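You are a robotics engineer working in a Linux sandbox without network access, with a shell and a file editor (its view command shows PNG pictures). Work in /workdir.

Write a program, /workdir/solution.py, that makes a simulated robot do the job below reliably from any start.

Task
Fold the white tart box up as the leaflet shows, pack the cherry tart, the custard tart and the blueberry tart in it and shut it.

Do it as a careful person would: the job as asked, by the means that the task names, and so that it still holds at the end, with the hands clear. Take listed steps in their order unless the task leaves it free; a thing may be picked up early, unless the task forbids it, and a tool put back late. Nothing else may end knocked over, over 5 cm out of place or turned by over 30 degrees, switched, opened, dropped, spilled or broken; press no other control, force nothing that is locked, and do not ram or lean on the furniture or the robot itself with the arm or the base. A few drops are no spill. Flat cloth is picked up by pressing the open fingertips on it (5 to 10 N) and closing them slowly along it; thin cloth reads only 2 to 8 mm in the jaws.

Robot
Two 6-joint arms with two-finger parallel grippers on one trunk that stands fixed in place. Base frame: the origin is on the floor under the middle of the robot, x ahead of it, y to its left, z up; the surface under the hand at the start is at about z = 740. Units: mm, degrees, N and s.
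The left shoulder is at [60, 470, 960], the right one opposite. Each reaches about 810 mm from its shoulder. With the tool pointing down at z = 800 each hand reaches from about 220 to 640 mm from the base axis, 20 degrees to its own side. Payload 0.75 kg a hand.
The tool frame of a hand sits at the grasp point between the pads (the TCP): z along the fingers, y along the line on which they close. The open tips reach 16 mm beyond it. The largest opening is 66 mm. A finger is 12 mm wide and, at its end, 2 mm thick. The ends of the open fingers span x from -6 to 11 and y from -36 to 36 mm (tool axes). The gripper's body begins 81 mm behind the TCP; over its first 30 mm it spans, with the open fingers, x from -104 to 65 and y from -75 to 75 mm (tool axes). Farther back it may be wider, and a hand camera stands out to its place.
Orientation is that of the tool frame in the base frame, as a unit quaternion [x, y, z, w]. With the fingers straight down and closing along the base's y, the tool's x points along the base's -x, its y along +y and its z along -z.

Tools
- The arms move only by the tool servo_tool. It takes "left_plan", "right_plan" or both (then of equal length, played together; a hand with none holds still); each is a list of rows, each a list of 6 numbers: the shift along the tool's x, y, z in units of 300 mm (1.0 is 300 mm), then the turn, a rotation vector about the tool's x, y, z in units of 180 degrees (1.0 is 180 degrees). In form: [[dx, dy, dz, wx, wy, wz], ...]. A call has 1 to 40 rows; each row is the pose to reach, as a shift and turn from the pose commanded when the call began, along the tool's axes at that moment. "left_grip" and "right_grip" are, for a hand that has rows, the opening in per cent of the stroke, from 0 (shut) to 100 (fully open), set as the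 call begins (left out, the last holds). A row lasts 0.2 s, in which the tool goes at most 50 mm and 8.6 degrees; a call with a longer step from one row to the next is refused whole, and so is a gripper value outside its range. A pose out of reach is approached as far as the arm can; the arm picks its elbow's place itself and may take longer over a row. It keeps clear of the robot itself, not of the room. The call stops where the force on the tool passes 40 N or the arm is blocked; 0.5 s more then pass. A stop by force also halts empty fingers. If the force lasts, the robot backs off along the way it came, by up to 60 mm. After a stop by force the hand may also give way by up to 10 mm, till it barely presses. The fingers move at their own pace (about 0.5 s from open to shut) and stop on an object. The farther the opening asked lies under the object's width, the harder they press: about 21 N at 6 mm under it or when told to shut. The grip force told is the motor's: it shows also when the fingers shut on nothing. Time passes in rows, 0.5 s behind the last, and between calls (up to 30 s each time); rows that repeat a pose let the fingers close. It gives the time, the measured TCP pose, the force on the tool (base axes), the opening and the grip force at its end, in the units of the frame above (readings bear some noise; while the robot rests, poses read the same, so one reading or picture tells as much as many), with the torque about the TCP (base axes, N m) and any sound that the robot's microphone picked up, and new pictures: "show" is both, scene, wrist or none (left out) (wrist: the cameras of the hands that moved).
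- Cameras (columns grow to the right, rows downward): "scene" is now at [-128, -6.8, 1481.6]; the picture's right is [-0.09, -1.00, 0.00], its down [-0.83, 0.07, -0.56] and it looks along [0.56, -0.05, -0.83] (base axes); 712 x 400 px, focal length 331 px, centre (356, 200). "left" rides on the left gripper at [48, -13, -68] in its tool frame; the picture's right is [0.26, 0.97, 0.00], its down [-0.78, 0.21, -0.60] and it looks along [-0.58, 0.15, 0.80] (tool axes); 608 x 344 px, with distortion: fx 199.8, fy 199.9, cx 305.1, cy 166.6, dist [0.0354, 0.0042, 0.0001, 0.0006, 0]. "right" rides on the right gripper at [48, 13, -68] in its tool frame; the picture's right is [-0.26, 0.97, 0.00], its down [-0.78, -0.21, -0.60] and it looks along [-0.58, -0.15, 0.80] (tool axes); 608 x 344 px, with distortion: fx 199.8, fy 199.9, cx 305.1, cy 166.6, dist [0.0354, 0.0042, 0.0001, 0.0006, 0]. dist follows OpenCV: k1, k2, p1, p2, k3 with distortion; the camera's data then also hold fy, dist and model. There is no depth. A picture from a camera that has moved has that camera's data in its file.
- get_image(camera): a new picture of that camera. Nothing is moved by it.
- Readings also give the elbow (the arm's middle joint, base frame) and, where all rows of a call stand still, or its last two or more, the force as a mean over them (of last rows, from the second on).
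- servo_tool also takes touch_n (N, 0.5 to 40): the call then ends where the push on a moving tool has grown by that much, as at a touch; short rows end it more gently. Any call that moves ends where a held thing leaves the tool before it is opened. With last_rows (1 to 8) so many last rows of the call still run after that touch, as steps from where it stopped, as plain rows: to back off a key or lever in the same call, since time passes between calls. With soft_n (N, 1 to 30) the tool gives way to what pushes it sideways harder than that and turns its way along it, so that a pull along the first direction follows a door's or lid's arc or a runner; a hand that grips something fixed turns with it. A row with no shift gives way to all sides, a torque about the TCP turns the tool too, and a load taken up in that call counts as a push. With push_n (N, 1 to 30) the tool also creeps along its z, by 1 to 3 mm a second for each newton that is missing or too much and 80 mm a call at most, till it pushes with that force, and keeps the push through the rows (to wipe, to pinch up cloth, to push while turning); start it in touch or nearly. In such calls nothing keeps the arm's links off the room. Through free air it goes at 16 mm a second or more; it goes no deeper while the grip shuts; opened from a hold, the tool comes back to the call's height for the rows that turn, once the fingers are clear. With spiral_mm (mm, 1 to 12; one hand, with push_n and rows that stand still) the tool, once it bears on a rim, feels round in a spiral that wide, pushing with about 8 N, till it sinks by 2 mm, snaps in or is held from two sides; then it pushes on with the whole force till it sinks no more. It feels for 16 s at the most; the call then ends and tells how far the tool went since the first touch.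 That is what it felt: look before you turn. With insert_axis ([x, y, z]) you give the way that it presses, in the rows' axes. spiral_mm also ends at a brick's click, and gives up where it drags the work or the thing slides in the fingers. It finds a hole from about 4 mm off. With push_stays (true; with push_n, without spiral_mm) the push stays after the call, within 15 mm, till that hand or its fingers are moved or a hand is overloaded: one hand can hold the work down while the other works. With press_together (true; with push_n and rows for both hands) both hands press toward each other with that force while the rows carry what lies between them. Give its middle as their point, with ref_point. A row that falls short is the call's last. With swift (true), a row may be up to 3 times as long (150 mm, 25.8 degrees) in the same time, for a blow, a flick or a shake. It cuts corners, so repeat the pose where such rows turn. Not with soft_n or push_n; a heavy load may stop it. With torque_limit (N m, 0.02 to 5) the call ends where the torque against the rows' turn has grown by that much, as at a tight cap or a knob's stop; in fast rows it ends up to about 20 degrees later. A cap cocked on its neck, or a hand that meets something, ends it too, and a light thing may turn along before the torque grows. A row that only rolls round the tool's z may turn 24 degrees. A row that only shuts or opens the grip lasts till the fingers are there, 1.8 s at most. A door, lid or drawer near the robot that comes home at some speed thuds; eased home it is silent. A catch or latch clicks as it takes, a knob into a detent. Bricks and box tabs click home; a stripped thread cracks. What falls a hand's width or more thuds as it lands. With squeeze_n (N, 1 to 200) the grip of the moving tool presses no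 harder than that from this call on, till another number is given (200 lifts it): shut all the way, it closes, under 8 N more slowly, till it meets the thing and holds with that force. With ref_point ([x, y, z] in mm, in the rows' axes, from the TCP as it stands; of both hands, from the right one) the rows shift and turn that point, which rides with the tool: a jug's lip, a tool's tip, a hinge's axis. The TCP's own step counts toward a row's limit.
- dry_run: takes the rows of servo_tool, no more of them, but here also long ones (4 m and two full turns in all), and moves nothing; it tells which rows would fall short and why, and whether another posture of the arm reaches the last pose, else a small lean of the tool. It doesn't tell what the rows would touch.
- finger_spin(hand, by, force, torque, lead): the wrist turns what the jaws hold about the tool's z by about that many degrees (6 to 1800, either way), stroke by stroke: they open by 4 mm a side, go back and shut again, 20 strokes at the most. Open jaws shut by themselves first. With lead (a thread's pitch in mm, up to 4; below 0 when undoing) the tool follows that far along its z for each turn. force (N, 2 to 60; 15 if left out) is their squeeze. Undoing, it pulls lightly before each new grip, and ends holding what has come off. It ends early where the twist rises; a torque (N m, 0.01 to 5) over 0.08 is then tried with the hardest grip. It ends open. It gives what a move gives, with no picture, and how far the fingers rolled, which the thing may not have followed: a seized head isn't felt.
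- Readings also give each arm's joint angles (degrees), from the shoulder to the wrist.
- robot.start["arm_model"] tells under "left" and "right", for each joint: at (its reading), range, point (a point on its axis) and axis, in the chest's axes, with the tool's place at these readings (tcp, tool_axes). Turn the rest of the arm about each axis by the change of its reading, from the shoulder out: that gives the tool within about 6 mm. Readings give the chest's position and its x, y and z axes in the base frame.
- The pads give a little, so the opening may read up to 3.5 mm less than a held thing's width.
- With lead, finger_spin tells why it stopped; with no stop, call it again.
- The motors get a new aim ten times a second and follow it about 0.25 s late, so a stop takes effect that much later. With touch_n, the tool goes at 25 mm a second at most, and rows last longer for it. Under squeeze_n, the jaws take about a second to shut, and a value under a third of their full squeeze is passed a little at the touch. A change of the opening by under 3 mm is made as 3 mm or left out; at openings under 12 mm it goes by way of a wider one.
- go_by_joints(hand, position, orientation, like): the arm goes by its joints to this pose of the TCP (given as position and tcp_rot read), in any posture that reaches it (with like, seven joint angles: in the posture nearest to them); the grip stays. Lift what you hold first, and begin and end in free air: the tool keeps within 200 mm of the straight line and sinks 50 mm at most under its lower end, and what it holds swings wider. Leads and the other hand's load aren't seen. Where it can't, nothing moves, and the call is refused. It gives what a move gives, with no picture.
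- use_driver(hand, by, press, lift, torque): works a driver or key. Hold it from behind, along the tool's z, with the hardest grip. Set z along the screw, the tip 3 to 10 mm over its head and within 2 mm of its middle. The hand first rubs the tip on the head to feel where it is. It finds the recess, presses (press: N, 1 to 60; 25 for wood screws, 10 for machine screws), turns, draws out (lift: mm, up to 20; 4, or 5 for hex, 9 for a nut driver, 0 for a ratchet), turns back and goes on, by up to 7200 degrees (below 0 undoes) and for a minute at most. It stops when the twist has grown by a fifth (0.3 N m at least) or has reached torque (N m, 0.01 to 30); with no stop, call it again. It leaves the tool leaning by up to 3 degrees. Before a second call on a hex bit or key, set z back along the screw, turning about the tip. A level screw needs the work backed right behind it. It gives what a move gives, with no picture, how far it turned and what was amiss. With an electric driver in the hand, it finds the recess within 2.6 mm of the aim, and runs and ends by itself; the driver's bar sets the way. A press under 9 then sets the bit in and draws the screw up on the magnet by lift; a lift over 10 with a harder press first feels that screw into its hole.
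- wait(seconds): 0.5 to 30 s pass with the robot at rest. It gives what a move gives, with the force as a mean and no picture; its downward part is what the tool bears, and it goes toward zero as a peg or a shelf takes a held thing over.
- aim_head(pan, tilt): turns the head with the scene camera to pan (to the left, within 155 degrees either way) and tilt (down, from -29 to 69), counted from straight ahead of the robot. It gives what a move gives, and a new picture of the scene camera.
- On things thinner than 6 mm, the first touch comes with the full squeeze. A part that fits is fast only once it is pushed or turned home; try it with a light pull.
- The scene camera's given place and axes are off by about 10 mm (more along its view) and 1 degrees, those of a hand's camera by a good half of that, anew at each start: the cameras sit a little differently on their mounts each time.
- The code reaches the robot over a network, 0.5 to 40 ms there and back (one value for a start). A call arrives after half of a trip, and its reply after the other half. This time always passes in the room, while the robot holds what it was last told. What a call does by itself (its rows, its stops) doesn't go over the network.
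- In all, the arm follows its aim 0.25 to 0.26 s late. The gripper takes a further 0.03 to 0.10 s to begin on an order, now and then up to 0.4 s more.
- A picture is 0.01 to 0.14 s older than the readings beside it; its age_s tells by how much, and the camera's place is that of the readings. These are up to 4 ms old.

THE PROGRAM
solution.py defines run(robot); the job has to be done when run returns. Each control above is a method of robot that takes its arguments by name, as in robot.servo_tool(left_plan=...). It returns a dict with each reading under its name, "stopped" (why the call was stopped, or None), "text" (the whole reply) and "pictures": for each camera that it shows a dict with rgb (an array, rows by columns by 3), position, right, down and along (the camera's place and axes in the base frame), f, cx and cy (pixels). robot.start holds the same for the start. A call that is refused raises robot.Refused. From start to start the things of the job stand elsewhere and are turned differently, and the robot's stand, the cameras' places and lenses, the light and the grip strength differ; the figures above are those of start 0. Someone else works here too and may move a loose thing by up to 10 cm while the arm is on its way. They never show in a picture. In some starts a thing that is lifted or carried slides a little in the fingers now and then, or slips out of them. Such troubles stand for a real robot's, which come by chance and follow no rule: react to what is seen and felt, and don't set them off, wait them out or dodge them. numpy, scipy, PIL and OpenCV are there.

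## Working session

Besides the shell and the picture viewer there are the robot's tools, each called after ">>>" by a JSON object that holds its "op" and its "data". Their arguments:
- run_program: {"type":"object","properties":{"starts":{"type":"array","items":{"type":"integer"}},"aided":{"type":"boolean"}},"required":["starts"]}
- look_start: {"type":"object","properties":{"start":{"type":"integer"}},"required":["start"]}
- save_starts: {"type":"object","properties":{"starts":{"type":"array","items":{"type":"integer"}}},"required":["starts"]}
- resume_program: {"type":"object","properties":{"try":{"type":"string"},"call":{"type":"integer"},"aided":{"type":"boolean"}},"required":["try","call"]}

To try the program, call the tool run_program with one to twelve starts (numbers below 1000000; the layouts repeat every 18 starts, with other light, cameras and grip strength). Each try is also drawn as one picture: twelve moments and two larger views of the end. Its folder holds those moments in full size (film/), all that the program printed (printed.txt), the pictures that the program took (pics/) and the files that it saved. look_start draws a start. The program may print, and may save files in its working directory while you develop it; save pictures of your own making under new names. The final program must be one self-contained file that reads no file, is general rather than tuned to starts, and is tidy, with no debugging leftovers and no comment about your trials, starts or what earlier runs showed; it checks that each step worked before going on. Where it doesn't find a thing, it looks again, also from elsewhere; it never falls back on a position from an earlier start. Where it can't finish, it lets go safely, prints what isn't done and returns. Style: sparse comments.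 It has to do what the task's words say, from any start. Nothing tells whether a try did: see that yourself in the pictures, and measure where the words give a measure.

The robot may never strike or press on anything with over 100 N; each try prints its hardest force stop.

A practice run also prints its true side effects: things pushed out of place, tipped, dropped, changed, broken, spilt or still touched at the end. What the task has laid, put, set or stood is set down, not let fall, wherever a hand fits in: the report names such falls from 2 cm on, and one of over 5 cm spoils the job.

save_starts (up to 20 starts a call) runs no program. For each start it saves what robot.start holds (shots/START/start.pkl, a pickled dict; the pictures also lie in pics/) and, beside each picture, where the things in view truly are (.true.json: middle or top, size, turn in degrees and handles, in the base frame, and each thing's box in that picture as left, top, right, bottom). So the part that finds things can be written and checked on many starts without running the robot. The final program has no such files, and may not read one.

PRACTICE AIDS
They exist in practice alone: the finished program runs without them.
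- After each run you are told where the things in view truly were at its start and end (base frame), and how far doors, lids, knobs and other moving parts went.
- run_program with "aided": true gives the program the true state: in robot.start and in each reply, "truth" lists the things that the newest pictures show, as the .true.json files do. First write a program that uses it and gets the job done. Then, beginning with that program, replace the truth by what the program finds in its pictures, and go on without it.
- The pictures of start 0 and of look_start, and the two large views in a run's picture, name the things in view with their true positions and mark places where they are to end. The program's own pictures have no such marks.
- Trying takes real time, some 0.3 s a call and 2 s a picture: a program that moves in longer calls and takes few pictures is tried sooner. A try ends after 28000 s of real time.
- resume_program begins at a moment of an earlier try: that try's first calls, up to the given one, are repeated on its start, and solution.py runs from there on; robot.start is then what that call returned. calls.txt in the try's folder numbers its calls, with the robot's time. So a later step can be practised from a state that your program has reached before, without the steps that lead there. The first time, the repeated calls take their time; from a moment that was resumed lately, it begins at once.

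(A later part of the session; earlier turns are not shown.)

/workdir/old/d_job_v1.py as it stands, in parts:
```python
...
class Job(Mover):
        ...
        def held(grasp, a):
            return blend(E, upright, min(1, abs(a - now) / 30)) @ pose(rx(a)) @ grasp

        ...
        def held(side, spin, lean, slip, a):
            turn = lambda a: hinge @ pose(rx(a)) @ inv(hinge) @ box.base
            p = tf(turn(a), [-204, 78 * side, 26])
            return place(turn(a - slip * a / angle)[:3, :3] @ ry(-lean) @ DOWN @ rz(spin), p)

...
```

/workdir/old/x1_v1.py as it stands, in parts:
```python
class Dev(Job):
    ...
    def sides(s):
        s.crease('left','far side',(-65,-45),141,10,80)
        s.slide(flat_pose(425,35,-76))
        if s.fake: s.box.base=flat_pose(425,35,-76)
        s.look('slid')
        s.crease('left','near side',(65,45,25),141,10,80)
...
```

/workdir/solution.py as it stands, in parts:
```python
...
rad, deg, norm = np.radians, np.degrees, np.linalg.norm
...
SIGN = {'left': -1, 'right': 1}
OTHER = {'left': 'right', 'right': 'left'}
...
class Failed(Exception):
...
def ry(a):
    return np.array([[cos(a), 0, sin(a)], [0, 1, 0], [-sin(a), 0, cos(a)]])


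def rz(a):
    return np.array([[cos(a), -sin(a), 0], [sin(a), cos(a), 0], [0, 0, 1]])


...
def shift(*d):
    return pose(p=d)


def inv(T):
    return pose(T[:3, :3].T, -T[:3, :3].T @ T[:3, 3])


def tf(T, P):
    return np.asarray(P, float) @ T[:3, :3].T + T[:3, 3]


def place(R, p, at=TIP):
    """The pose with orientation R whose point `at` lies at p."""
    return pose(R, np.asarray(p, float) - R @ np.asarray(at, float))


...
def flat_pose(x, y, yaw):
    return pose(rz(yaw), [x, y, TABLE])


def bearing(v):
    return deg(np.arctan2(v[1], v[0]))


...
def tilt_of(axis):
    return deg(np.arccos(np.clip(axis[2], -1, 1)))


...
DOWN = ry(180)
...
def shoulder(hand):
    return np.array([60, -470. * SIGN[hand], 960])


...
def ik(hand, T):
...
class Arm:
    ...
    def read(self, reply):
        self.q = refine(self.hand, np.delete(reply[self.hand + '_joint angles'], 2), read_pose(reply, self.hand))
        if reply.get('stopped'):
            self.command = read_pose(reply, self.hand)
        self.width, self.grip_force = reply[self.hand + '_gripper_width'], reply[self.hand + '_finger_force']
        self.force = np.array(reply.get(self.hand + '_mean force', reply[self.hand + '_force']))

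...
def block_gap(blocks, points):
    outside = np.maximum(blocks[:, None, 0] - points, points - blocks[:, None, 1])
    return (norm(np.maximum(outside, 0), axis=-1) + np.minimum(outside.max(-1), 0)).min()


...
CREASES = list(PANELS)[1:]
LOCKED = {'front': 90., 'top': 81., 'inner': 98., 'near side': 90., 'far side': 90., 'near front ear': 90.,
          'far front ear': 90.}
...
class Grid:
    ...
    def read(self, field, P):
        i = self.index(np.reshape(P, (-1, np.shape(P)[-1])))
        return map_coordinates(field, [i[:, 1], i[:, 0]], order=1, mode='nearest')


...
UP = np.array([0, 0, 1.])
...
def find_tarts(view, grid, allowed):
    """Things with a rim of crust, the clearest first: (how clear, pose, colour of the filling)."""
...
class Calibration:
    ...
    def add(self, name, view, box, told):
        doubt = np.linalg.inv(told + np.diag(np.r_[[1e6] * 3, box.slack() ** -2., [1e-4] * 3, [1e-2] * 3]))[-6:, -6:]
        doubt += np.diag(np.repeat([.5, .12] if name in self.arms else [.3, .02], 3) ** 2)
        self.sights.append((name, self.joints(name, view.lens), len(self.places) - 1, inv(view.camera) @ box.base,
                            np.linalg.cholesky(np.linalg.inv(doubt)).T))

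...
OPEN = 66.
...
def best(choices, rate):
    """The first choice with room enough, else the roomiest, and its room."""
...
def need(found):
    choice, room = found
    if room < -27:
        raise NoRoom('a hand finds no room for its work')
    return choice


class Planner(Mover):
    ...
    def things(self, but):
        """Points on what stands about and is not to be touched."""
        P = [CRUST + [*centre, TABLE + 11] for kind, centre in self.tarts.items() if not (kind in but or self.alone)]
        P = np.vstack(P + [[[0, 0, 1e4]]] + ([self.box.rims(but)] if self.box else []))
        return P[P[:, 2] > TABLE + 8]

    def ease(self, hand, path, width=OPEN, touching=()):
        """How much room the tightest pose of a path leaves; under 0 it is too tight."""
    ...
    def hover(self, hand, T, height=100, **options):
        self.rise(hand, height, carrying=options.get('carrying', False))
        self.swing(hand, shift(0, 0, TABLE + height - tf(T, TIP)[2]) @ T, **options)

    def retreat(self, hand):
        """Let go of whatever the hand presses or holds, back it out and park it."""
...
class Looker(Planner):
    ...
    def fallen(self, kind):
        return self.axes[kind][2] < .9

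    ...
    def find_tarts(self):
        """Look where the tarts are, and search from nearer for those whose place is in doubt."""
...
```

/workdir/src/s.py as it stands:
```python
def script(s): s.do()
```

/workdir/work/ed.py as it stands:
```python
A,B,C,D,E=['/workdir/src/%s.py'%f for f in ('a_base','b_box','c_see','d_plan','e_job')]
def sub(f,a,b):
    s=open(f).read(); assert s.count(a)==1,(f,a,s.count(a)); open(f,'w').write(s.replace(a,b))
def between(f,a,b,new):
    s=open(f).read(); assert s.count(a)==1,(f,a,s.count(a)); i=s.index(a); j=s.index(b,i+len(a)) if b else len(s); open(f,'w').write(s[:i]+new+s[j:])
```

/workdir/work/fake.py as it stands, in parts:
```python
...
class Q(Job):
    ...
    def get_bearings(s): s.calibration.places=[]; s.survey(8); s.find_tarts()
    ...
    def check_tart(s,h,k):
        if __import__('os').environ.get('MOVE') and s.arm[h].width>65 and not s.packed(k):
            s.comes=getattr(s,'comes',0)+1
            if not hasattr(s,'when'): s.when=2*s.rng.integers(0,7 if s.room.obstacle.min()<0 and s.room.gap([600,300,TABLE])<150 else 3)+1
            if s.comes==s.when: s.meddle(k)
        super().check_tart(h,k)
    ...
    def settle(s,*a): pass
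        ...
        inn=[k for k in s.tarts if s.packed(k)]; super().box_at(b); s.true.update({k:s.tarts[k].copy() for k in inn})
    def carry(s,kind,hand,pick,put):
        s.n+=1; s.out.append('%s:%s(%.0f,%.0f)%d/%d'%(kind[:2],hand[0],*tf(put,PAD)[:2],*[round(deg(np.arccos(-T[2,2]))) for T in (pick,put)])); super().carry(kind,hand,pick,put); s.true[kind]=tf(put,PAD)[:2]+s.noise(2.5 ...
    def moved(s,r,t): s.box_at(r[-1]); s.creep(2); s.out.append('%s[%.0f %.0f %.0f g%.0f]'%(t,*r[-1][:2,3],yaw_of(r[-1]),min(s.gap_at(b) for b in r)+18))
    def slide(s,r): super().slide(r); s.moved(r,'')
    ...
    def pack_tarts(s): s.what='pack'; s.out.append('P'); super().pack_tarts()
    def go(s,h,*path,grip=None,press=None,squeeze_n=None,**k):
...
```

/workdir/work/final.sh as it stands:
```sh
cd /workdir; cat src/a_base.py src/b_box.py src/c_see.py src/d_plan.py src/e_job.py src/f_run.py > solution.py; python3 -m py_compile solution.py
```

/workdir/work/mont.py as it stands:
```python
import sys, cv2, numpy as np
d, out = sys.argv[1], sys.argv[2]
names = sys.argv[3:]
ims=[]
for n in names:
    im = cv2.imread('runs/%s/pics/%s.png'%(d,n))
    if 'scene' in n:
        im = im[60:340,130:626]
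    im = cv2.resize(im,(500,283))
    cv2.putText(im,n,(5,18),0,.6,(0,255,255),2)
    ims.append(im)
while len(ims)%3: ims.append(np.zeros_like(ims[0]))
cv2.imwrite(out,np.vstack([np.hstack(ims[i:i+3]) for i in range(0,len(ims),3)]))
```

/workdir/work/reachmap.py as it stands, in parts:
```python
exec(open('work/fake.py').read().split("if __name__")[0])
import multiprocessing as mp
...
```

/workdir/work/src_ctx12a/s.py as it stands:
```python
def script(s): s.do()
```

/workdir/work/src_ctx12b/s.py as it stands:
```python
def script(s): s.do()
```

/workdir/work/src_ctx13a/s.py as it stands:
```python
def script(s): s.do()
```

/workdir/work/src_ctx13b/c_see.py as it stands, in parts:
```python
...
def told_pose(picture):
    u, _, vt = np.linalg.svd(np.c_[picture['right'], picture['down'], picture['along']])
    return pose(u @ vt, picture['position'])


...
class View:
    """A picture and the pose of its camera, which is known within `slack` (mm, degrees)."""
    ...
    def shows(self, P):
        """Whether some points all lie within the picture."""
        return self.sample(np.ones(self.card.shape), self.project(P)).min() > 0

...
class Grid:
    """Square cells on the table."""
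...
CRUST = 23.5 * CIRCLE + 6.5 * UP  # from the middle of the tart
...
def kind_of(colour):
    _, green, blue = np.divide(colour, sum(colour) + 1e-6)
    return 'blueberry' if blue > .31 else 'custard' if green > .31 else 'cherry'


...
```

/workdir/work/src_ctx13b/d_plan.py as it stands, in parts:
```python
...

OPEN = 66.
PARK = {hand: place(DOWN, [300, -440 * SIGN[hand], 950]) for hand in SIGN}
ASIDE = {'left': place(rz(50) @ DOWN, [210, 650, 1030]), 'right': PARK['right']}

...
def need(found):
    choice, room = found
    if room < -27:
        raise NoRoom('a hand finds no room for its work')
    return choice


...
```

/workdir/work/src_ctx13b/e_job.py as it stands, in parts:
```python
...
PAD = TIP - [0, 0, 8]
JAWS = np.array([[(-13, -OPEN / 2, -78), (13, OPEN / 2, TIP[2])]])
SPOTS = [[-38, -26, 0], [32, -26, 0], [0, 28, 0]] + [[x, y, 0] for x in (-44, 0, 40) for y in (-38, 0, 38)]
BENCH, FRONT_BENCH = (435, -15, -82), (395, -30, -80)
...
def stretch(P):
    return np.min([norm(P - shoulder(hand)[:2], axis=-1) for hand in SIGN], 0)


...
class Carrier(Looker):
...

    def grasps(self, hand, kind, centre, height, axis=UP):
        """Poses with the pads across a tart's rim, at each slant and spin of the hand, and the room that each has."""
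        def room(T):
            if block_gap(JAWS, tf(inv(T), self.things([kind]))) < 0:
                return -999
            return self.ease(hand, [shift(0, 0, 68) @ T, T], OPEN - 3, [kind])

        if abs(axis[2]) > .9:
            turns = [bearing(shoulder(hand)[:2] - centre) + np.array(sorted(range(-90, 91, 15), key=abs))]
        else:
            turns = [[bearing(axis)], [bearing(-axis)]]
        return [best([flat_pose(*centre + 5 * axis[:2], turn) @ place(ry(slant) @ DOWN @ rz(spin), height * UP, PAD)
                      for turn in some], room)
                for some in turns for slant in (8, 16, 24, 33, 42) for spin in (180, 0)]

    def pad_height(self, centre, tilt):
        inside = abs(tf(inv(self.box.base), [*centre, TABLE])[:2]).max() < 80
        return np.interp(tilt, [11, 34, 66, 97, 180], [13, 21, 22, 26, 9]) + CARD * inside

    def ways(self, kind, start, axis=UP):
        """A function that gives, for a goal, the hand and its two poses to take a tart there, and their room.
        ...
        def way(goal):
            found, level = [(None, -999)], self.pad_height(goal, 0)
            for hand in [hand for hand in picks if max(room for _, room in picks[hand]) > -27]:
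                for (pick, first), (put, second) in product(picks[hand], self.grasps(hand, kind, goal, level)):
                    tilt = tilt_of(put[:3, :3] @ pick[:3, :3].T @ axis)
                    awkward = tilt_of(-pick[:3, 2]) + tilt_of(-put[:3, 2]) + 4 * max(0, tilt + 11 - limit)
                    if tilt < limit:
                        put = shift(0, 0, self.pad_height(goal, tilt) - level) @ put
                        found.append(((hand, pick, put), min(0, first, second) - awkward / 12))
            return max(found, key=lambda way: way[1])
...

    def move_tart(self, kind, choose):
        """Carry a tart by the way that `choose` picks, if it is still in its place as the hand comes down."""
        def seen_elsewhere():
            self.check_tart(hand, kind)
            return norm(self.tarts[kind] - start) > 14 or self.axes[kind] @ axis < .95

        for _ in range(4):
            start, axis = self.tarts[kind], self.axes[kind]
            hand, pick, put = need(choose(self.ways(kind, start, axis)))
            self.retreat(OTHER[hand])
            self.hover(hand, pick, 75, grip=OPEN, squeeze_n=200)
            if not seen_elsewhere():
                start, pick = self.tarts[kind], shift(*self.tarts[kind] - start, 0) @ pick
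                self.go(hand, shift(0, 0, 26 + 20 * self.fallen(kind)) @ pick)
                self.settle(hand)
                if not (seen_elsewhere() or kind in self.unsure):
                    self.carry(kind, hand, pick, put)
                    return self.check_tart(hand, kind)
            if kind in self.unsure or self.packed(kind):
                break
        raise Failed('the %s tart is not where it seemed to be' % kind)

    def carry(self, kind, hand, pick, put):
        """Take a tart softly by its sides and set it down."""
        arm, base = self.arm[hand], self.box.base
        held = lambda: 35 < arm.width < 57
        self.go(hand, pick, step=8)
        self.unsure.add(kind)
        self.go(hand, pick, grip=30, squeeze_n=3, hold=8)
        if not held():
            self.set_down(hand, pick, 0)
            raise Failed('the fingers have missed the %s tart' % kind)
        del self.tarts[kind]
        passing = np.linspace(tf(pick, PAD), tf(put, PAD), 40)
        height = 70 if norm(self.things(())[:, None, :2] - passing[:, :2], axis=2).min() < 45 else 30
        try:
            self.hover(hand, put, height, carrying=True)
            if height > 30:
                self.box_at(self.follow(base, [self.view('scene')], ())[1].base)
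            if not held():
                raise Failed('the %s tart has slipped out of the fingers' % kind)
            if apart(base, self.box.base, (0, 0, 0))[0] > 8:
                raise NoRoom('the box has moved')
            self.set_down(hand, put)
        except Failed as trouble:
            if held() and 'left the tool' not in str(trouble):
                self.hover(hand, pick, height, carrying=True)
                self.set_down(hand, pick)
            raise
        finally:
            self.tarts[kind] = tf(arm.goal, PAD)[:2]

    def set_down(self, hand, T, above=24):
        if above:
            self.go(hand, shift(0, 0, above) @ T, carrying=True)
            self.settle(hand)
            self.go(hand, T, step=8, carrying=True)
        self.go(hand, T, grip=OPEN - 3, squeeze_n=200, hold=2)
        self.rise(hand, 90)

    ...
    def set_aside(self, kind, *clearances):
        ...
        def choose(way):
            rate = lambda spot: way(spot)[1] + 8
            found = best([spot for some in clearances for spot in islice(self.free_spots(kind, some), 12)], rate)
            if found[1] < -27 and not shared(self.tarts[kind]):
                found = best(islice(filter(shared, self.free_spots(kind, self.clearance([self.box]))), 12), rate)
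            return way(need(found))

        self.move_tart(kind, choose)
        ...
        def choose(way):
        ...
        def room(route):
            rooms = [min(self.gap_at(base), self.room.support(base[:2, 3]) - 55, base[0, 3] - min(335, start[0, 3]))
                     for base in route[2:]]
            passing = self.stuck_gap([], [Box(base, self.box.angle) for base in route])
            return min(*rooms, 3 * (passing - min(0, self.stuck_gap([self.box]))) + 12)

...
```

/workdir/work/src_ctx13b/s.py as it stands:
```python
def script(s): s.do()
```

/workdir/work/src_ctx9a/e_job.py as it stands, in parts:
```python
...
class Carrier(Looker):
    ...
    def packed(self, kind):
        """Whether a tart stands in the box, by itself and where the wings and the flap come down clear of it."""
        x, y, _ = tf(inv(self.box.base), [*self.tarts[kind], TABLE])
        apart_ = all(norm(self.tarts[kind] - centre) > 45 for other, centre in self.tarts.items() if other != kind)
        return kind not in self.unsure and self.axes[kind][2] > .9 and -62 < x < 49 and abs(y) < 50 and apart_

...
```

View /tmp/m.png

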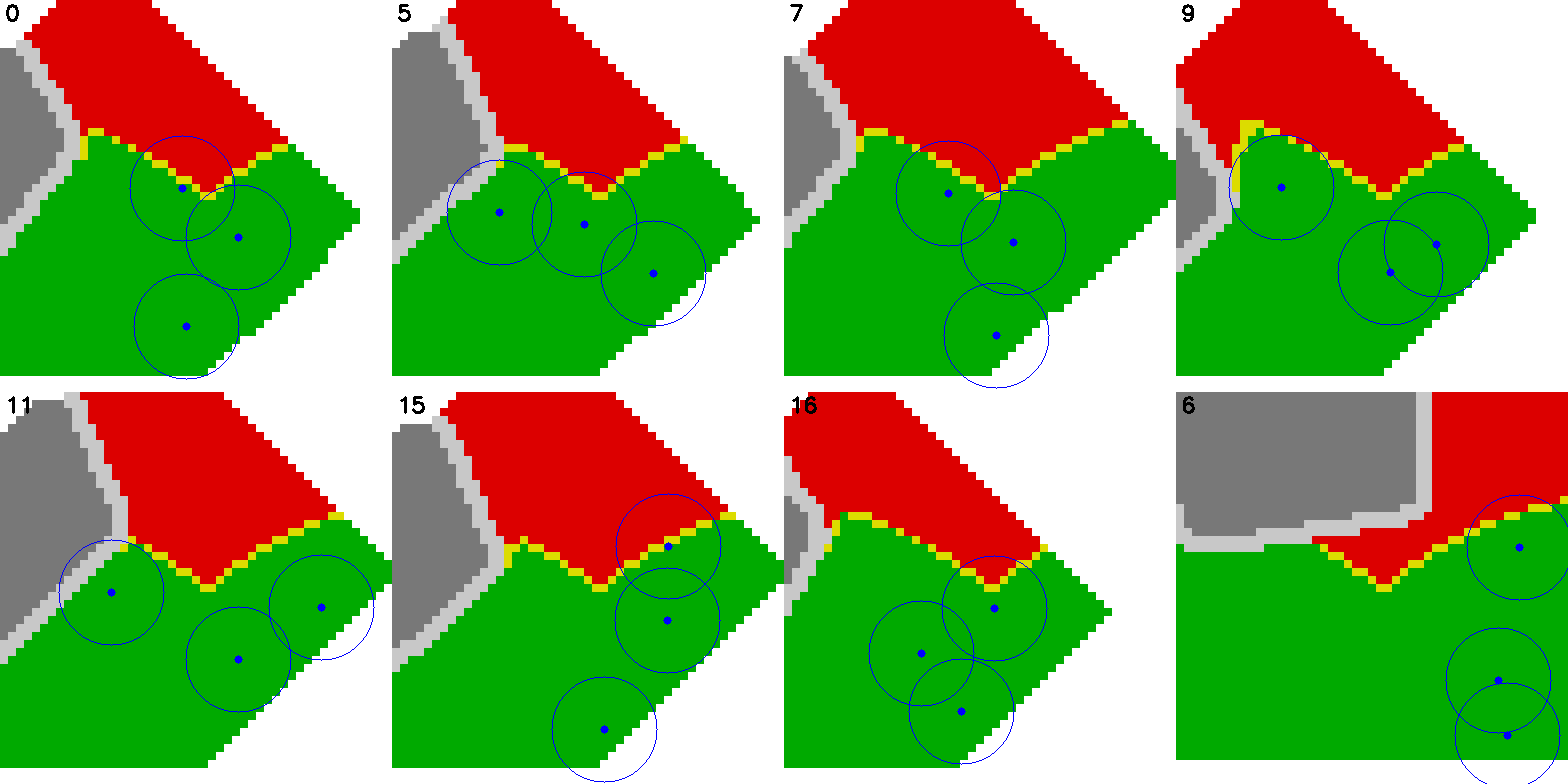

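```bash
cd /workdir && cat > /tmp/e2.py <<'E'
exec(open('work/ed.py').read())
between(E,"    def grasps(self, hand, kind, centre, height, axis=UP):","    def pad_height(",'''    def grasp_room(self, hand, kind, T):
        if block_gap(JAWS, tf(inv(T), self.things([kind]))) < 0:
            return -999
        return self.ease(hand, [shift(0, 0, 68) @ T, T], OPEN - 3, [kind])

    def grasps(self, hand, kind, centre, height, axis=UP):
        """Poses with the pads across a tart's rim, at each slant and spin of the hand, and the room that each has."""
        if abs(axis[2]) > .9:
            turns = [bearing(shoulder(hand)[:2] - centre) + TURNS]
        else:
            turns = [[bearing(axis)], [bearing(-axis)]]
        return [best([flat_pose(*centre + 5 * axis[:2], turn) @ place(ry(slant) @ DOWN @ rz(spin), height * UP, PAD)
                      for turn in some], partial(self.grasp_room, hand, kind))
                for some in turns for slant in (8, 16, 24, 33, 42) for spin in (180, 0)]

''')
sub(E,"SPOTS = [[-38","TURNS = np.array(sorted(range(-90, 91, 15), key=abs))\nSPOTS = [[-38")
between(E,"    def move_tart(self, kind, choose):","    def carry(",'''    def way_in(self, kind):
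        """How a hand slides a far tart toward itself, with the pads as little short of its middle as can be."""
        def way(hand, turn, slant):
            frame = flat_pose(*centre, bearing(shoulder(hand)[:2] - centre) + turn)
            return hand, *[frame @ place(ry(a) @ DOWN @ rz(180), [x, 0, 15], PAD)
                           for a, x in ((slant, short), (42, short + 45))]

        centre = self.tarts[kind]
        for short in (0, 5, 10, 15):
            found = best([way(*how) for how in product(SIGN, TURNS, (42, 50))],
                         lambda way: min(self.grasp_room(way[0], kind, T) for T in way[1:]))
            if found[1] > -22:
                break
        return found

    def come_down(self, kind, hand, pick):
        """Bring a hand down over a tart; gives the pose to take it in, or None if it is not in its place."""
        def seen_elsewhere():
            start, axis = self.tarts[kind], self.axes[kind]
            self.check_tart(hand, kind)
            return norm(self.tarts[kind] - start) > 14 or self.axes[kind] @ axis < .95

        offset = shift(*-self.tarts[kind], 0) @ pick
        self.retreat(OTHER[hand])
        self.hover(hand, pick, 75, grip=OPEN, squeeze_n=200)
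        if seen_elsewhere():
            return None
        pick = shift(*self.tarts[kind], 0) @ offset
        self.go(hand, shift(0, 0, 26 + 20 * self.fallen(kind)) @ pick)
        self.settle(hand)
        return None if seen_elsewhere() or kind in self.unsure else pick

    def move_tart(self, kind, choose):
        """Carry a tart by the way that `choose` picks; one that is too far out for that is slid nearer first."""
        for _ in range(5):
            found = choose(self.ways(kind, self.tarts[kind], self.axes[kind]))
            far = found[1] < -27 and stretch(self.tarts[kind]) > 680 and not self.fallen(kind)
            hand, pick, put = need(self.way_in(kind) if far else found)
            pick = self.come_down(kind, hand, pick)
            if pick is None:
                if kind in self.unsure or self.packed(kind):
                    break
            elif far:
                self.pinch(kind, hand, pick)
                self.go(hand, put, step=6, free=False)
                self.set_down(hand, put, 0)
                self.find_tarts()
            else:
                self.carry(kind, hand, pick, put)
                return self.check_tart(hand, kind)
        raise Failed('the %s tart is not where it seemed to be' % kind)

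    def holds(self, hand):
        return 35 < self.arm[hand].width < 57

    def pinch(self, kind, hand, pick):
        """Take a tart softly by its sides."""
        self.go(hand, pick, step=8)
        self.unsure.add(kind)
        self.go(hand, pick, grip=30, squeeze_n=3, hold=8)
        if not self.holds(hand):
            self.set_down(hand, pick, 0)
            raise Failed('the fingers have missed the %s tart' % kind)

''')
between(E,'''        """Take a tart softly by its sides and set it down."""''',"        del self.tarts[kind]",'''        arm, base = self.arm[hand], self.box.base
        self.pinch(kind, hand, pick)
''')
sub(E,"            if not held():\n                raise Failed('the %s tart has slipped","            if not self.holds(hand):\n                raise Failed('the %s tart has slipped")
sub(E,"            if held() and 'left the tool'","            if self.holds(hand) and 'left the tool'")
sub(E,"            return way(need(found))\n","            return way(found[0]) if found[1] > -27 else found\n")
f='work/fake.py'
sub(f,"    def moved(s,r,t):","""    def set_down(s,h,T,above=24):
        if not above and s.arm[h].width==45:
            k=min(s.true,key=lambda k:norm(s.true[k]-tf(T,PAD)[:2])); s.true[k]=s.true[k]+tf(T,PAD)[:2]-tf(s.pick,PAD)[:2]; s.out.append('IN:%s%s(%.0f,%.0f)'%(k[:2],h[0],*s.true[k]))
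        super().set_down(h,T,above)
    def pinch(s,k,h,T): s.pick=T; super().pinch(k,h,T)
    def moved(s,r,t):""")
E
python3 /tmp/e2.py && bash work/final.sh && awk 'length>120' solution.py; sed -n '/def way_in/,/def set_down/p' src/e_job.py | tail -40; sed -n '/def set_aside/,/def clear_way/p' src/e_job.py
cat > /tmp/d115.py <<'E'
exec(open('work/fake.py').read().split("if __name__")[0])
for k,c in ((0,(728,231)),(7,(699,61)),(7,(685,65)),(7,(675,70)),(7,(665,70)),(7,(650,70)),(15,(700,-120))):
    s=Q(k,0); s.get_bearings()
    s.box.base=flat_pose(413,-8,-75); s.box.angle.update({n:90. for n in CREASES}); s.box.angle.update(LOCKED); s.box.angle.update(back=37.6,lid=0,flap=62)
    s.true={'cherry':np.array([383.,22]),'custard':np.array([397.,-46]),'blueberry':np.array(c,float)}; s.tarts=dict(s.true); s.out=[]
    w,r=s.way_in('blueberry'); t=time.time()
    print(k,c,round(stretch(np.array(c))),'obst',s.room.grid.read(s.room.obstacle,c).round(),'room',round(r),w and (w[0],round(tilt_of(-w[1][:3,2])),round(bearing(w[1][:2,2])),'short',norm(tf(w[1],PAD)[:2]-c).round(),ik(w[0],w[1])))
    try:
        with contextlib.redirect_stdout(io.StringIO()): s.pack_tarts()
    except Failed as e: print('   ',e)
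    print('   ',' '.join(s.out),s.worst,round(time.time()-t))
E
OMP_NUM_THREADS=1 python3 /tmp/d115.py
```

```text
                self.carry(kind, hand, pick, put)
                return self.check_tart(hand, kind)
        raise Failed('the %s tart is not where it seemed to be' % kind)

    def holds(self, hand):
        return 35 < self.arm[hand].width < 57

    def pinch(self, kind, hand, pick):
        """Take a tart softly by its sides."""
        self.go(hand, pick, step=8)
        self.unsure.add(kind)
        self.go(hand, pick, grip=30, squeeze_n=3, hold=8)
        if not self.holds(hand):
            self.set_down(hand, pick, 0)
            raise Failed('the fingers have missed the %s tart' % kind)

    def carry(self, kind, hand, pick, put):
        arm, base = self.arm[hand], self.box.base
        self.pinch(kind, hand, pick)
        del self.tarts[kind]
        passing = np.linspace(tf(pick, PAD), tf(put, PAD), 40)
        height = 70 if norm(self.things(())[:, None, :2] - passing[:, :2], axis=2).min() < 45 else 30
        try:
            self.hover(hand, put, height, carrying=True)
            if height > 30:
                self.box_at(self.follow(base, [self.view('scene')], ())[1].base)
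            if not self.holds(hand):
                raise Failed('the %s tart has slipped out of the fingers' % kind)
            if apart(base, self.box.base, (0, 0, 0))[0] > 8:
                raise NoRoom('the box has moved')
            self.set_down(hand, put)
        except Failed as trouble:
            if self.holds(hand) and 'left the tool' not in str(trouble):
                self.hover(hand, pick, height, carrying=True)
                self.set_down(hand, pick)
            raise
        finally:
            self.tarts[kind] = tf(arm.goal, PAD)[:2]

    def set_down(self, hand, T, above=24):
    def set_aside(self, kind, *clearances):
        """Put a tart on free ground, or where the other hand can take it over."""
        def choose(way):
            rate = lambda spot: way(spot)[1] + 8
            found = best([spot for some in clearances for spot in islice(self.free_spots(kind, some), 12)], rate)
            if found[1] < -27 and not shared(self.tarts[kind]):
                found = best(islice(filter(shared, self.free_spots(kind, self.clearance([self.box]))), 12), rate)
            return way(found[0]) if found[1] > -27 else found

        self.move_tart(kind, choose)

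    def clear_way(self, route):
0 (728, 231) 709 obst [46.] room -18 ('left', 50, 10, 'short', np.float64(10.0), array([ 28.1,  67.6,  47.9, -55.9,  35.1,  77.5]))
    P IN:bll(684,223) bl:l(440,-1)33/33 {('pack', 'j'): np.float64(-0.591643952795323), ('pack', 'leaf'): np.float64(-4.565903663635254)} 10
7 (699, 61) 759 obst [224.] room -103 ('left', 50, -33, 'short', np.float64(15.0), array([32.6, 72.8, 37. , -0. , 20.2,  0. ]))
    could not pack the blueberry tart
    P SV {} 289
7 (685, 65) 745 obst [222.] room -20 ('left', 50, -33, 'short', np.float64(15.0), array([32.9, 68.1, 46.9,  0. , 15.1, -0. ]))
    P IN:bll(647,89) bl:l(440,-1)42/33 {('pack', 'j'): np.float64(-1.087389401235896)} 10
7 (675, 70) 734 obst [219.] room -19 ('left', 50, -33, 'short', np.float64(5.0), array([33. , 67.8, 47.5,  0. , 14.7, -0. ]))
    P IN:bll(637,95) bl:l(440,-1)42/33 {('pack', 'j'): np.float64(-0.766861650729453)} 10
7 (665, 70) 725 obst [221.] room -15 ('left', 50, -33, 'short', np.float64(0.0), array([33.5, 66.8, 49.5,  0. , 13.7, -0. ]))
    P IN:bll(627,95) bl:l(440,-1)33/33 {} 10
7 (650, 70) 713 obst [224.] room -9 ('left', 50, -19, 'short', np.float64(0.0), array([ 38.3,  65.4,  52.6, -47.8,  19.8,  58.6]))
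    P bl:l(440,-1)42/42 {} 11
15 (700, -120) 729 obst [337.] room -20 ('right', 50, 29, 'short', np.float64(0.0), array([28.7, 68. , 47. , -0. , 15. ,  0. ]))
    P IN:blr(661,-142) bl:r(440,-1)33/33 {('pack', 'j'): np.float64(-1.0011947822967358)} 10
```

```bash
cd /workdir && grep -n -- "-27" src/*.py; cat > /tmp/e3.py <<'E'
exec(open('work/ed.py').read())
sub(D,"OPEN = 66.\n","OPEN = 66.\nTIGHT = -27  # the least room that will do\n")
sub(D,"    if room < -27:","    if room < TIGHT:")
sub(E,"for _, room in picks[hand]) > -27]","for _, room in picks[hand]) > TIGHT]")
sub(E,"far = found[1] < -27 and","far = found[1] < TIGHT and")
sub(E,"            if found[1] < -27 and not shared","            if found[1] < TIGHT and not shared")
sub(E,"            return way(found[0]) if found[1] > -27 else found\n","            return found if found[1] < TIGHT else way(found[0])\n")
sub(E,"            if found[1] > -22:","            if found[1] > TIGHT + 5:")
E
python3 /tmp/e3.py && bash work/final.sh; export OMP_NUM_THREADS=1; (MOVE=1 python3 work/fake.py '*range(1,13)' 0,5,7,9,11,15,16,17,6,14 > /tmp/fake_move.txt 2>&1 &); sleep 570; cut -c1-420 /tmp/fake_move.txt
```

```text
src/d_plan.py:24:    if room < -27:
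src/e_job.py:74:            for hand in [hand for hand in picks if max(room for _, room in picks[hand]) > -27]:
src/e_job.py:120:            far = found[1] < -27 and stretch(self.tarts[kind]) > 680 and not self.fallen(kind)
src/e_job.py:207:            if found[1] < -27 and not shared(self.tarts[kind]):
src/e_job.py:209:            return way(found[0]) if found[1] > -27 else found
```

```bash
cd /workdir && cat work/ends.py; python3 work/ends.py 086
```

```text
import sys, cv2, glob, numpy as np, re
ims=[]
for d in sorted(glob.glob('runs/%s_*'%sys.argv[1]), key=lambda d:int(re.findall(r'\d+$',d)[0])):
    ps=sorted(glob.glob(d+'/pics/*_scene.png'), key=lambda p:int(p.split('/')[-1].split('_')[0]))
    # last scene picture, and the last one before the lid was tipped
    lefts=sorted(glob.glob(d+'/pics/*.png'), key=lambda p:int(p.split('/')[-1].split('_')[0]))
    im=cv2.imread(ps[-1])[110:270,270:470]
    im=cv2.resize(im,(375,300),interpolation=cv2.INTER_CUBIC)
    cv2.putText(im,d.split('_')[-1],(5,18),0,.6,(0,255,255),2)
    ims.append(im)
while len(ims)%4: ims.append(np.zeros_like(ims[0]))
cv2.imwrite('/tmp/ends.png',np.vstack([np.hstack(ims[i:i+4]) for i in range(0,len(ims),4)]))
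```

View /tmp/ends.png

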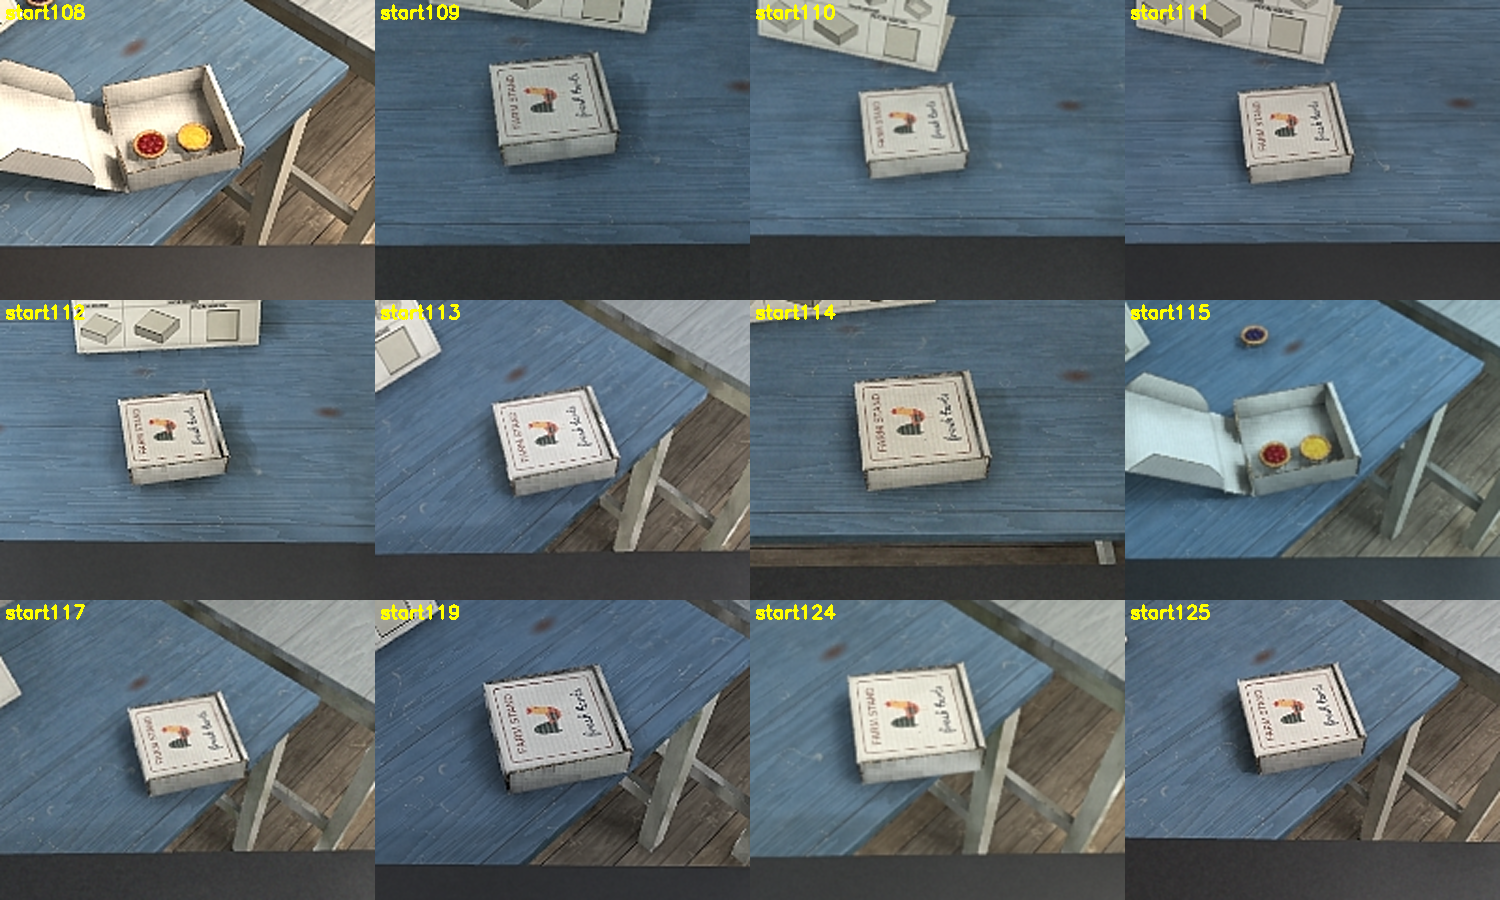

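```bash
cd /workdir && for r in 124 125; do ls runs/086_start$r/pics | grep png | sort -n | tail -46 | tr '\n' ' '; echo; done; cut -c1-420 /tmp/fake_move.txt
```

```text
849_scene.png 850_left.png 855_scene.png 856_right.png 861_scene.png 862_left.png 872_scene.png 873_left.png 876_scene.png 877_left.png 887_scene.png 888_left.png 895_scene.png 898_left.png 901_left.png 906_scene.png 914_left.png 917_scene.png 918_scene.png 921_left.png 926_left.png 931_scene.png 939_left.png 942_scene.png 943_scene.png 946_left.png 951_left.png 960_scene.png 961_scene.png 964_left.png 969_left.png 974_scene.png 982_left.png 985_scene.png 986_scene.png 989_scene.png 990_right.png 997_scene.png 998_left.png 1005_scene.png 1006_left.png 1007_right.png 1018_scene.png 1019_left.png 1020_right.png 1032_scene.png 
902_scene.png 905_right.png 910_right.png 918_scene.png 919_scene.png 921_left.png 926_right.png 929_right.png 932_right.png 935_right.png 938_scene.png 939_scene.png 942_right.png 946_right.png 958_right.png 961_scene.png 962_scene.png 965_right.png 967_right.png 972_scene.png 980_right.png 983_scene.png 984_scene.png 987_right.png 992_right.png 998_scene.png 1004_right.png 1007_scene.png 1008_scene.png 1011_left.png 1016_left.png 1021_scene.png 1029_left.png 1032_scene.png 1033_scene.png 1036_scene.png 1037_right.png 1043_scene.png 1044_left.png 1051_scene.png 1052_left.png 1053_right.png 1063_scene.png 1064_left.png 1065_right.png 1077_scene.png 
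```

```bash
cd /workdir && python3 work/mont.py 086_start124 /tmp/m1.png 951_left 960_scene 982_left; python3 work/mont.py 086_start125 /tmp/m2.png 910_right 918_scene 935_right 938_scene 946_right 958_right 967_right 980_right 1029_left; python3 -c "
import cv2,numpy as np
cv2.imwrite('/tmp/m.png',np.vstack([cv2.imread('/tmp/m1.png'),cv2.imread('/tmp/m2.png')]))"
```

```text
(no output)
```

View /tmp/m.png

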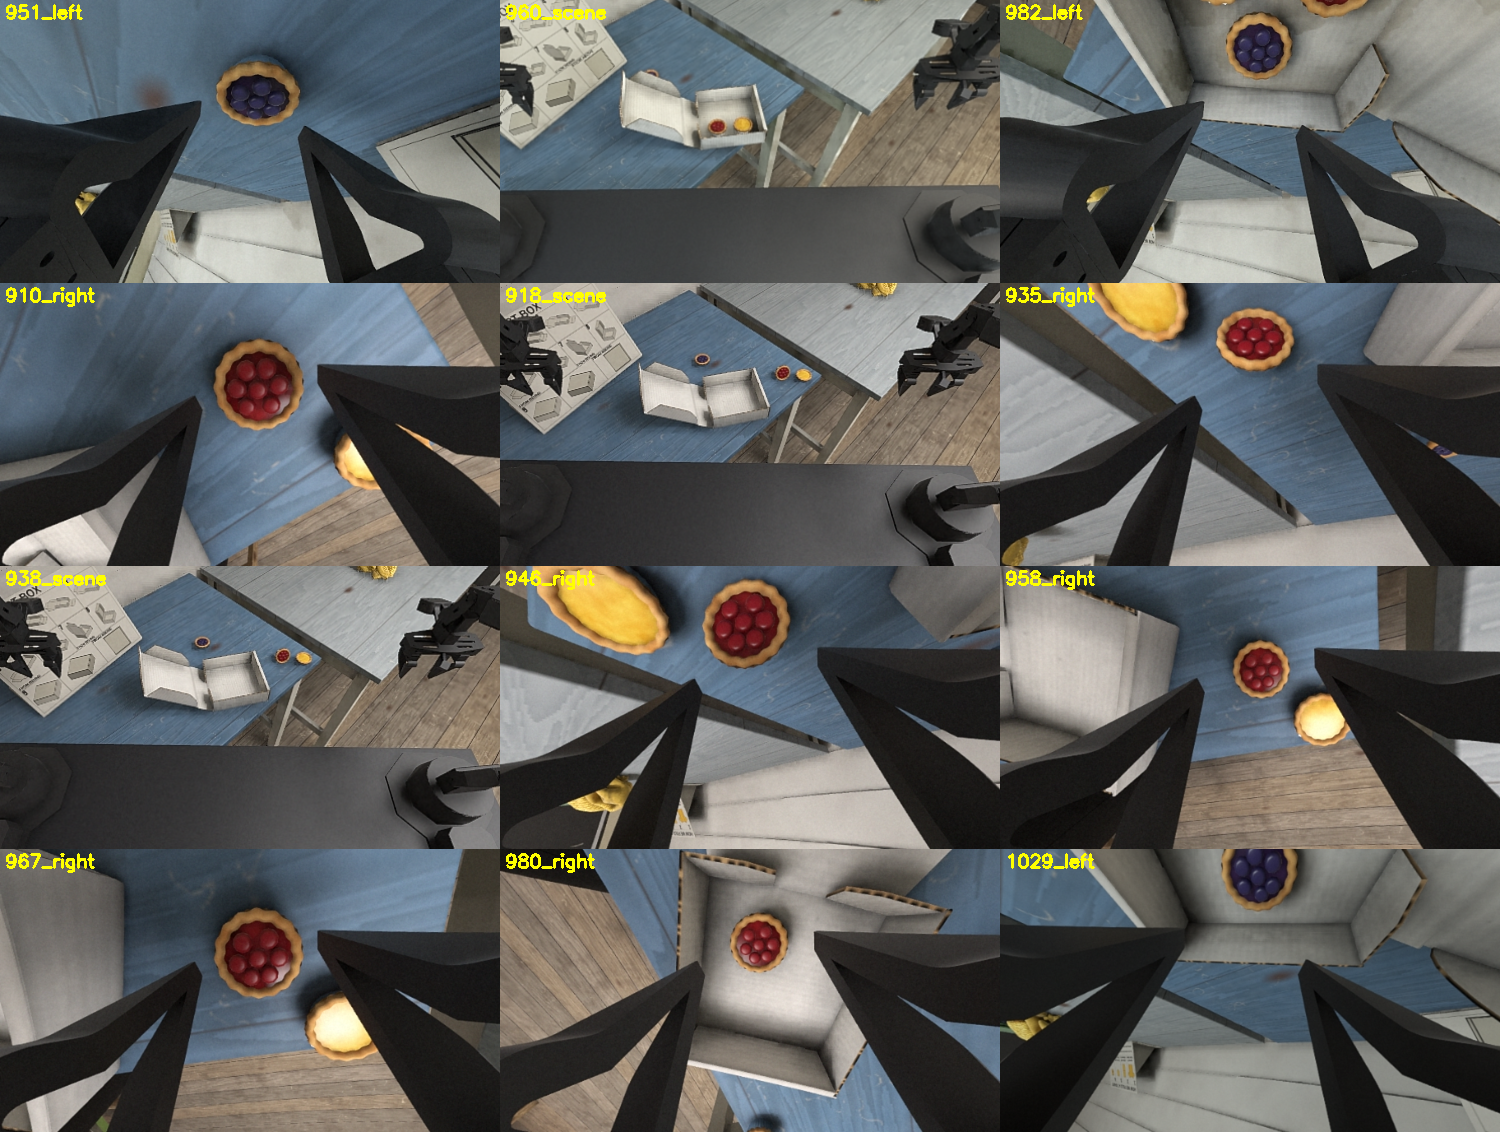

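```bash
cd /workdir && cat > /tmp/t125.py <<'E'
exec(open('work/hd.py').read())
def load(n,d='086_start125'):
    p=json.load(open('runs/%s/pics/%s.json'%(d,n))); p['rgb']=cv2.imread('runs/%s/pics/%s.png'%(d,n))[:,:,::-1]; return p
for n in '902_scene 905_right 910_right 918_scene 919_scene 921_left 926_right 929_right 932_right 935_right 939_scene 942_right 946_right 958_right 962_scene'.split():
    p=load(n); v=View(p,told_pose(p),(1,1)); g=Grid((500,0),540,2.5)
    print(n,np.round(p['position']),[(round(float(c),2),t[:2,3].round().tolist(),round(float(t[2,2]),2),kind_of(col)[:2],bool(v.shows(tf(t,CRUST)))) for c,t,col in find_tarts(v,g,lambda s:abs(s[0]-550)<130 and abs(s[1]+150)<150) if c>.15][:4])
E
OMP_NUM_THREADS=1 python3 /tmp/t125.py; python3 work/mont.py 086_start125 /tmp/m.png 921_left 926_right 929_right 932_right 942_right 905_right
```

```text
902_scene [-128.    0. 1482.] [(0.82, [570.0, -270.0], 1.0, 'cu', True), (0.8, [615.0, -189.0], 1.0, 'ch', True)]
905_right [ 614. -169.  909.] [(0.94, [595.0, -176.0], 1.0, 'ch', True), (0.51, [544.0, -253.0], 0.41, 'cu', True), (0.2, [409.0, -189.0], 0.41, 'cu', False), (0.17, [511.0, -281.0], 0.41, 'cu', True)]
910_right [ 606. -167.  864.] [(0.92, [591.0, -172.0], 1.0, 'ch', True), (0.47, [550.0, -230.0], 0.41, 'cu', True), (0.21, [506.0, -270.0], 0.41, 'cu', True), (0.16, [626.0, -247.0], 0.41, 'bl', True)]
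918_scene [-128.   -0. 1482.] [(0.82, [570.0, -270.0], 1.0, 'cu', True), (0.81, [579.0, -194.0], 0.41, 'ch', True)]
919_scene [-128.    0. 1482.] [(0.82, [570.0, -270.0], 1.0, 'cu', True), (0.81, [579.0, -194.0], 0.41, 'ch', True)]
921_left [527.  62. 949.] [(0.66, [561.0, -182.0], 0.41, 'ch', True), (0.48, [550.0, -232.0], 0.41, 'cu', True), (0.17, [524.0, -266.0], 0.41, 'cu', True)]
926_right [ 489. -185.  888.] [(0.86, [552.0, -255.0], 1.0, 'cu', True), (0.82, [552.0, -176.0], 1.0, 'ch', True)]
929_right [ 501. -196.  888.] [(0.92, [551.0, -179.0], 0.41, 'ch', True), (0.72, [560.0, -248.0], 0.41, 'cu', True)]
932_right [ 476. -186.  870.] [(0.92, [550.0, -172.0], 0.41, 'ch', True), (0.69, [558.0, -255.0], 1.0, 'cu', False)]
935_right [ 504. -198.  888.] [(0.94, [550.0, -178.0], 0.41, 'ch', True), (0.67, [562.0, -250.0], 0.41, 'cu', True)]
939_scene [-128.    0. 1482.] [(0.82, [570.0, -270.0], 1.0, 'cu', True), (0.81, [579.0, -194.0], 0.41, 'ch', True)]
942_right [ 475. -186.  871.] [(0.93, [550.0, -172.0], 0.41, 'ch', True), (0.75, [559.0, -255.0], 1.0, 'cu', True)]
946_right [ 476. -185.  856.] [(0.86, [549.0, -172.0], 0.41, 'ch', True), (0.77, [558.0, -255.0], 1.0, 'cu', True)]
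958_right [ 560. -169.  923.] [(0.94, [562.0, -176.0], 1.0, 'ch', True), (0.69, [560.0, -258.0], 1.0, 'cu', True)]
962_scene [-128.    0. 1482.] [(0.82, [570.0, -270.0], 1.0, 'cu', True), (0.8, [578.0, -192.0], 1.0, 'ch', True)]
```

View /tmp/m.png

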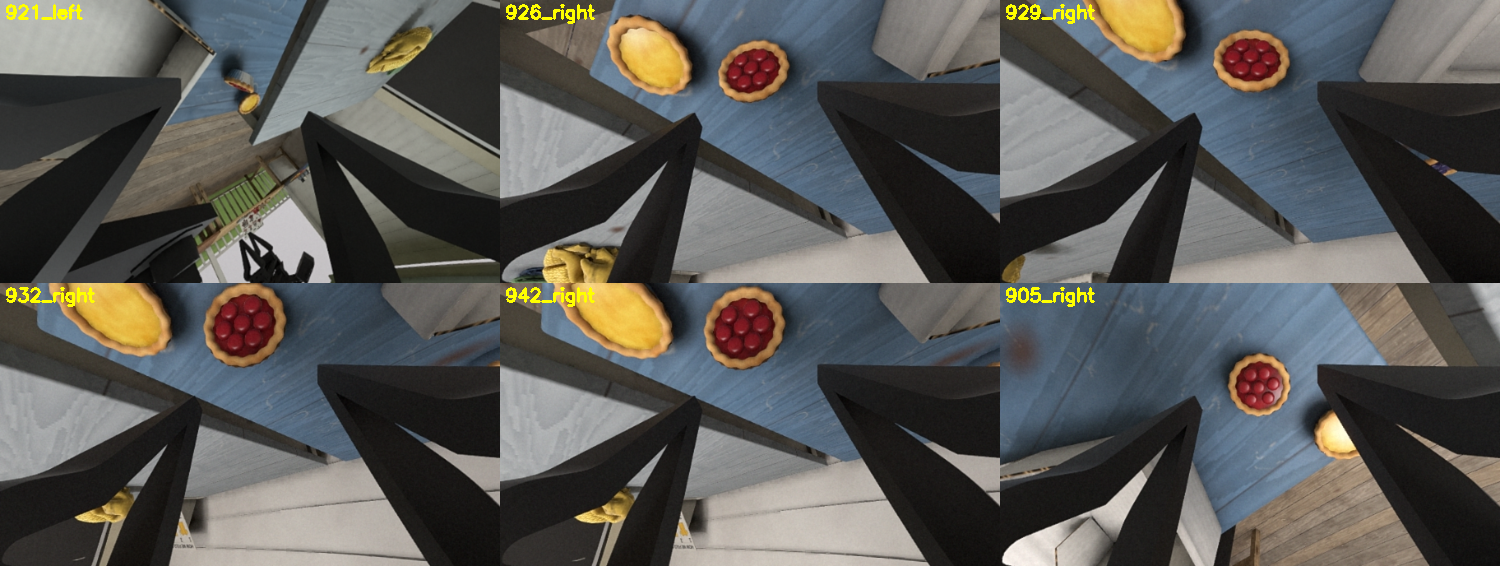

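```bash
cd /workdir; sleep 560; cut -c1-520 /tmp/fake_move.txt; pgrep -f fake.py | wc -l
```

```text
3
```

```bash
sleep 575; cut -c1-520 /tmp/fake_move.txt; pgrep -f fake.py | wc -l
```

```text
15:11 t413 [413 231 -46]ch(672,-129) cu(533,-128) bl(328,-9) | SV FS drag[393 211 -46 g13] *ch(717,-54) cu:r(590,-190)8/8 bl:r(545,-255)8/8 [435 20 -70 g47] SV NS IW cu:r(595,-200)8/8 FFE [395 -30 -76 g61] NFE FW FBE NBE FW NW [435 -15 -82 g47] F BW [415 -30 -76 g77] P Not done: pack the tarts, shut the box (could not pack the cherry tart).
      5x set the cherry tart aside: a hand finds no room for its work
      14x pack the cherry tart: a hand finds no room for its work
failed [(15, 11)] of 120 carries 6.158333333333333
0
```

```bash
for i in $(seq 57); do pgrep -f "fake.py" >/dev/null || break; sleep 10; done; cut -c1-520 /tmp/fake_move.txt; pgrep -f fake.py | wc -l
```

```text
15:11 t413 [413 231 -46]ch(672,-129) cu(533,-128) bl(328,-9) | SV FS drag[393 211 -46 g13] *ch(717,-54) cu:r(590,-190)8/8 bl:r(545,-255)8/8 [435 20 -70 g47] SV NS IW cu:r(595,-200)8/8 FFE [395 -30 -76 g61] NFE FW FBE NBE FW NW [435 -15 -82 g47] F BW [415 -30 -76 g77] P Not done: pack the tarts, shut the box (could not pack the cherry tart).
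      5x set the cherry tart aside: a hand finds no room for its work
      14x pack the cherry tart: a hand finds no room for its work
failed [(15, 11)] of 120 carries 6.158333333333333
0
```

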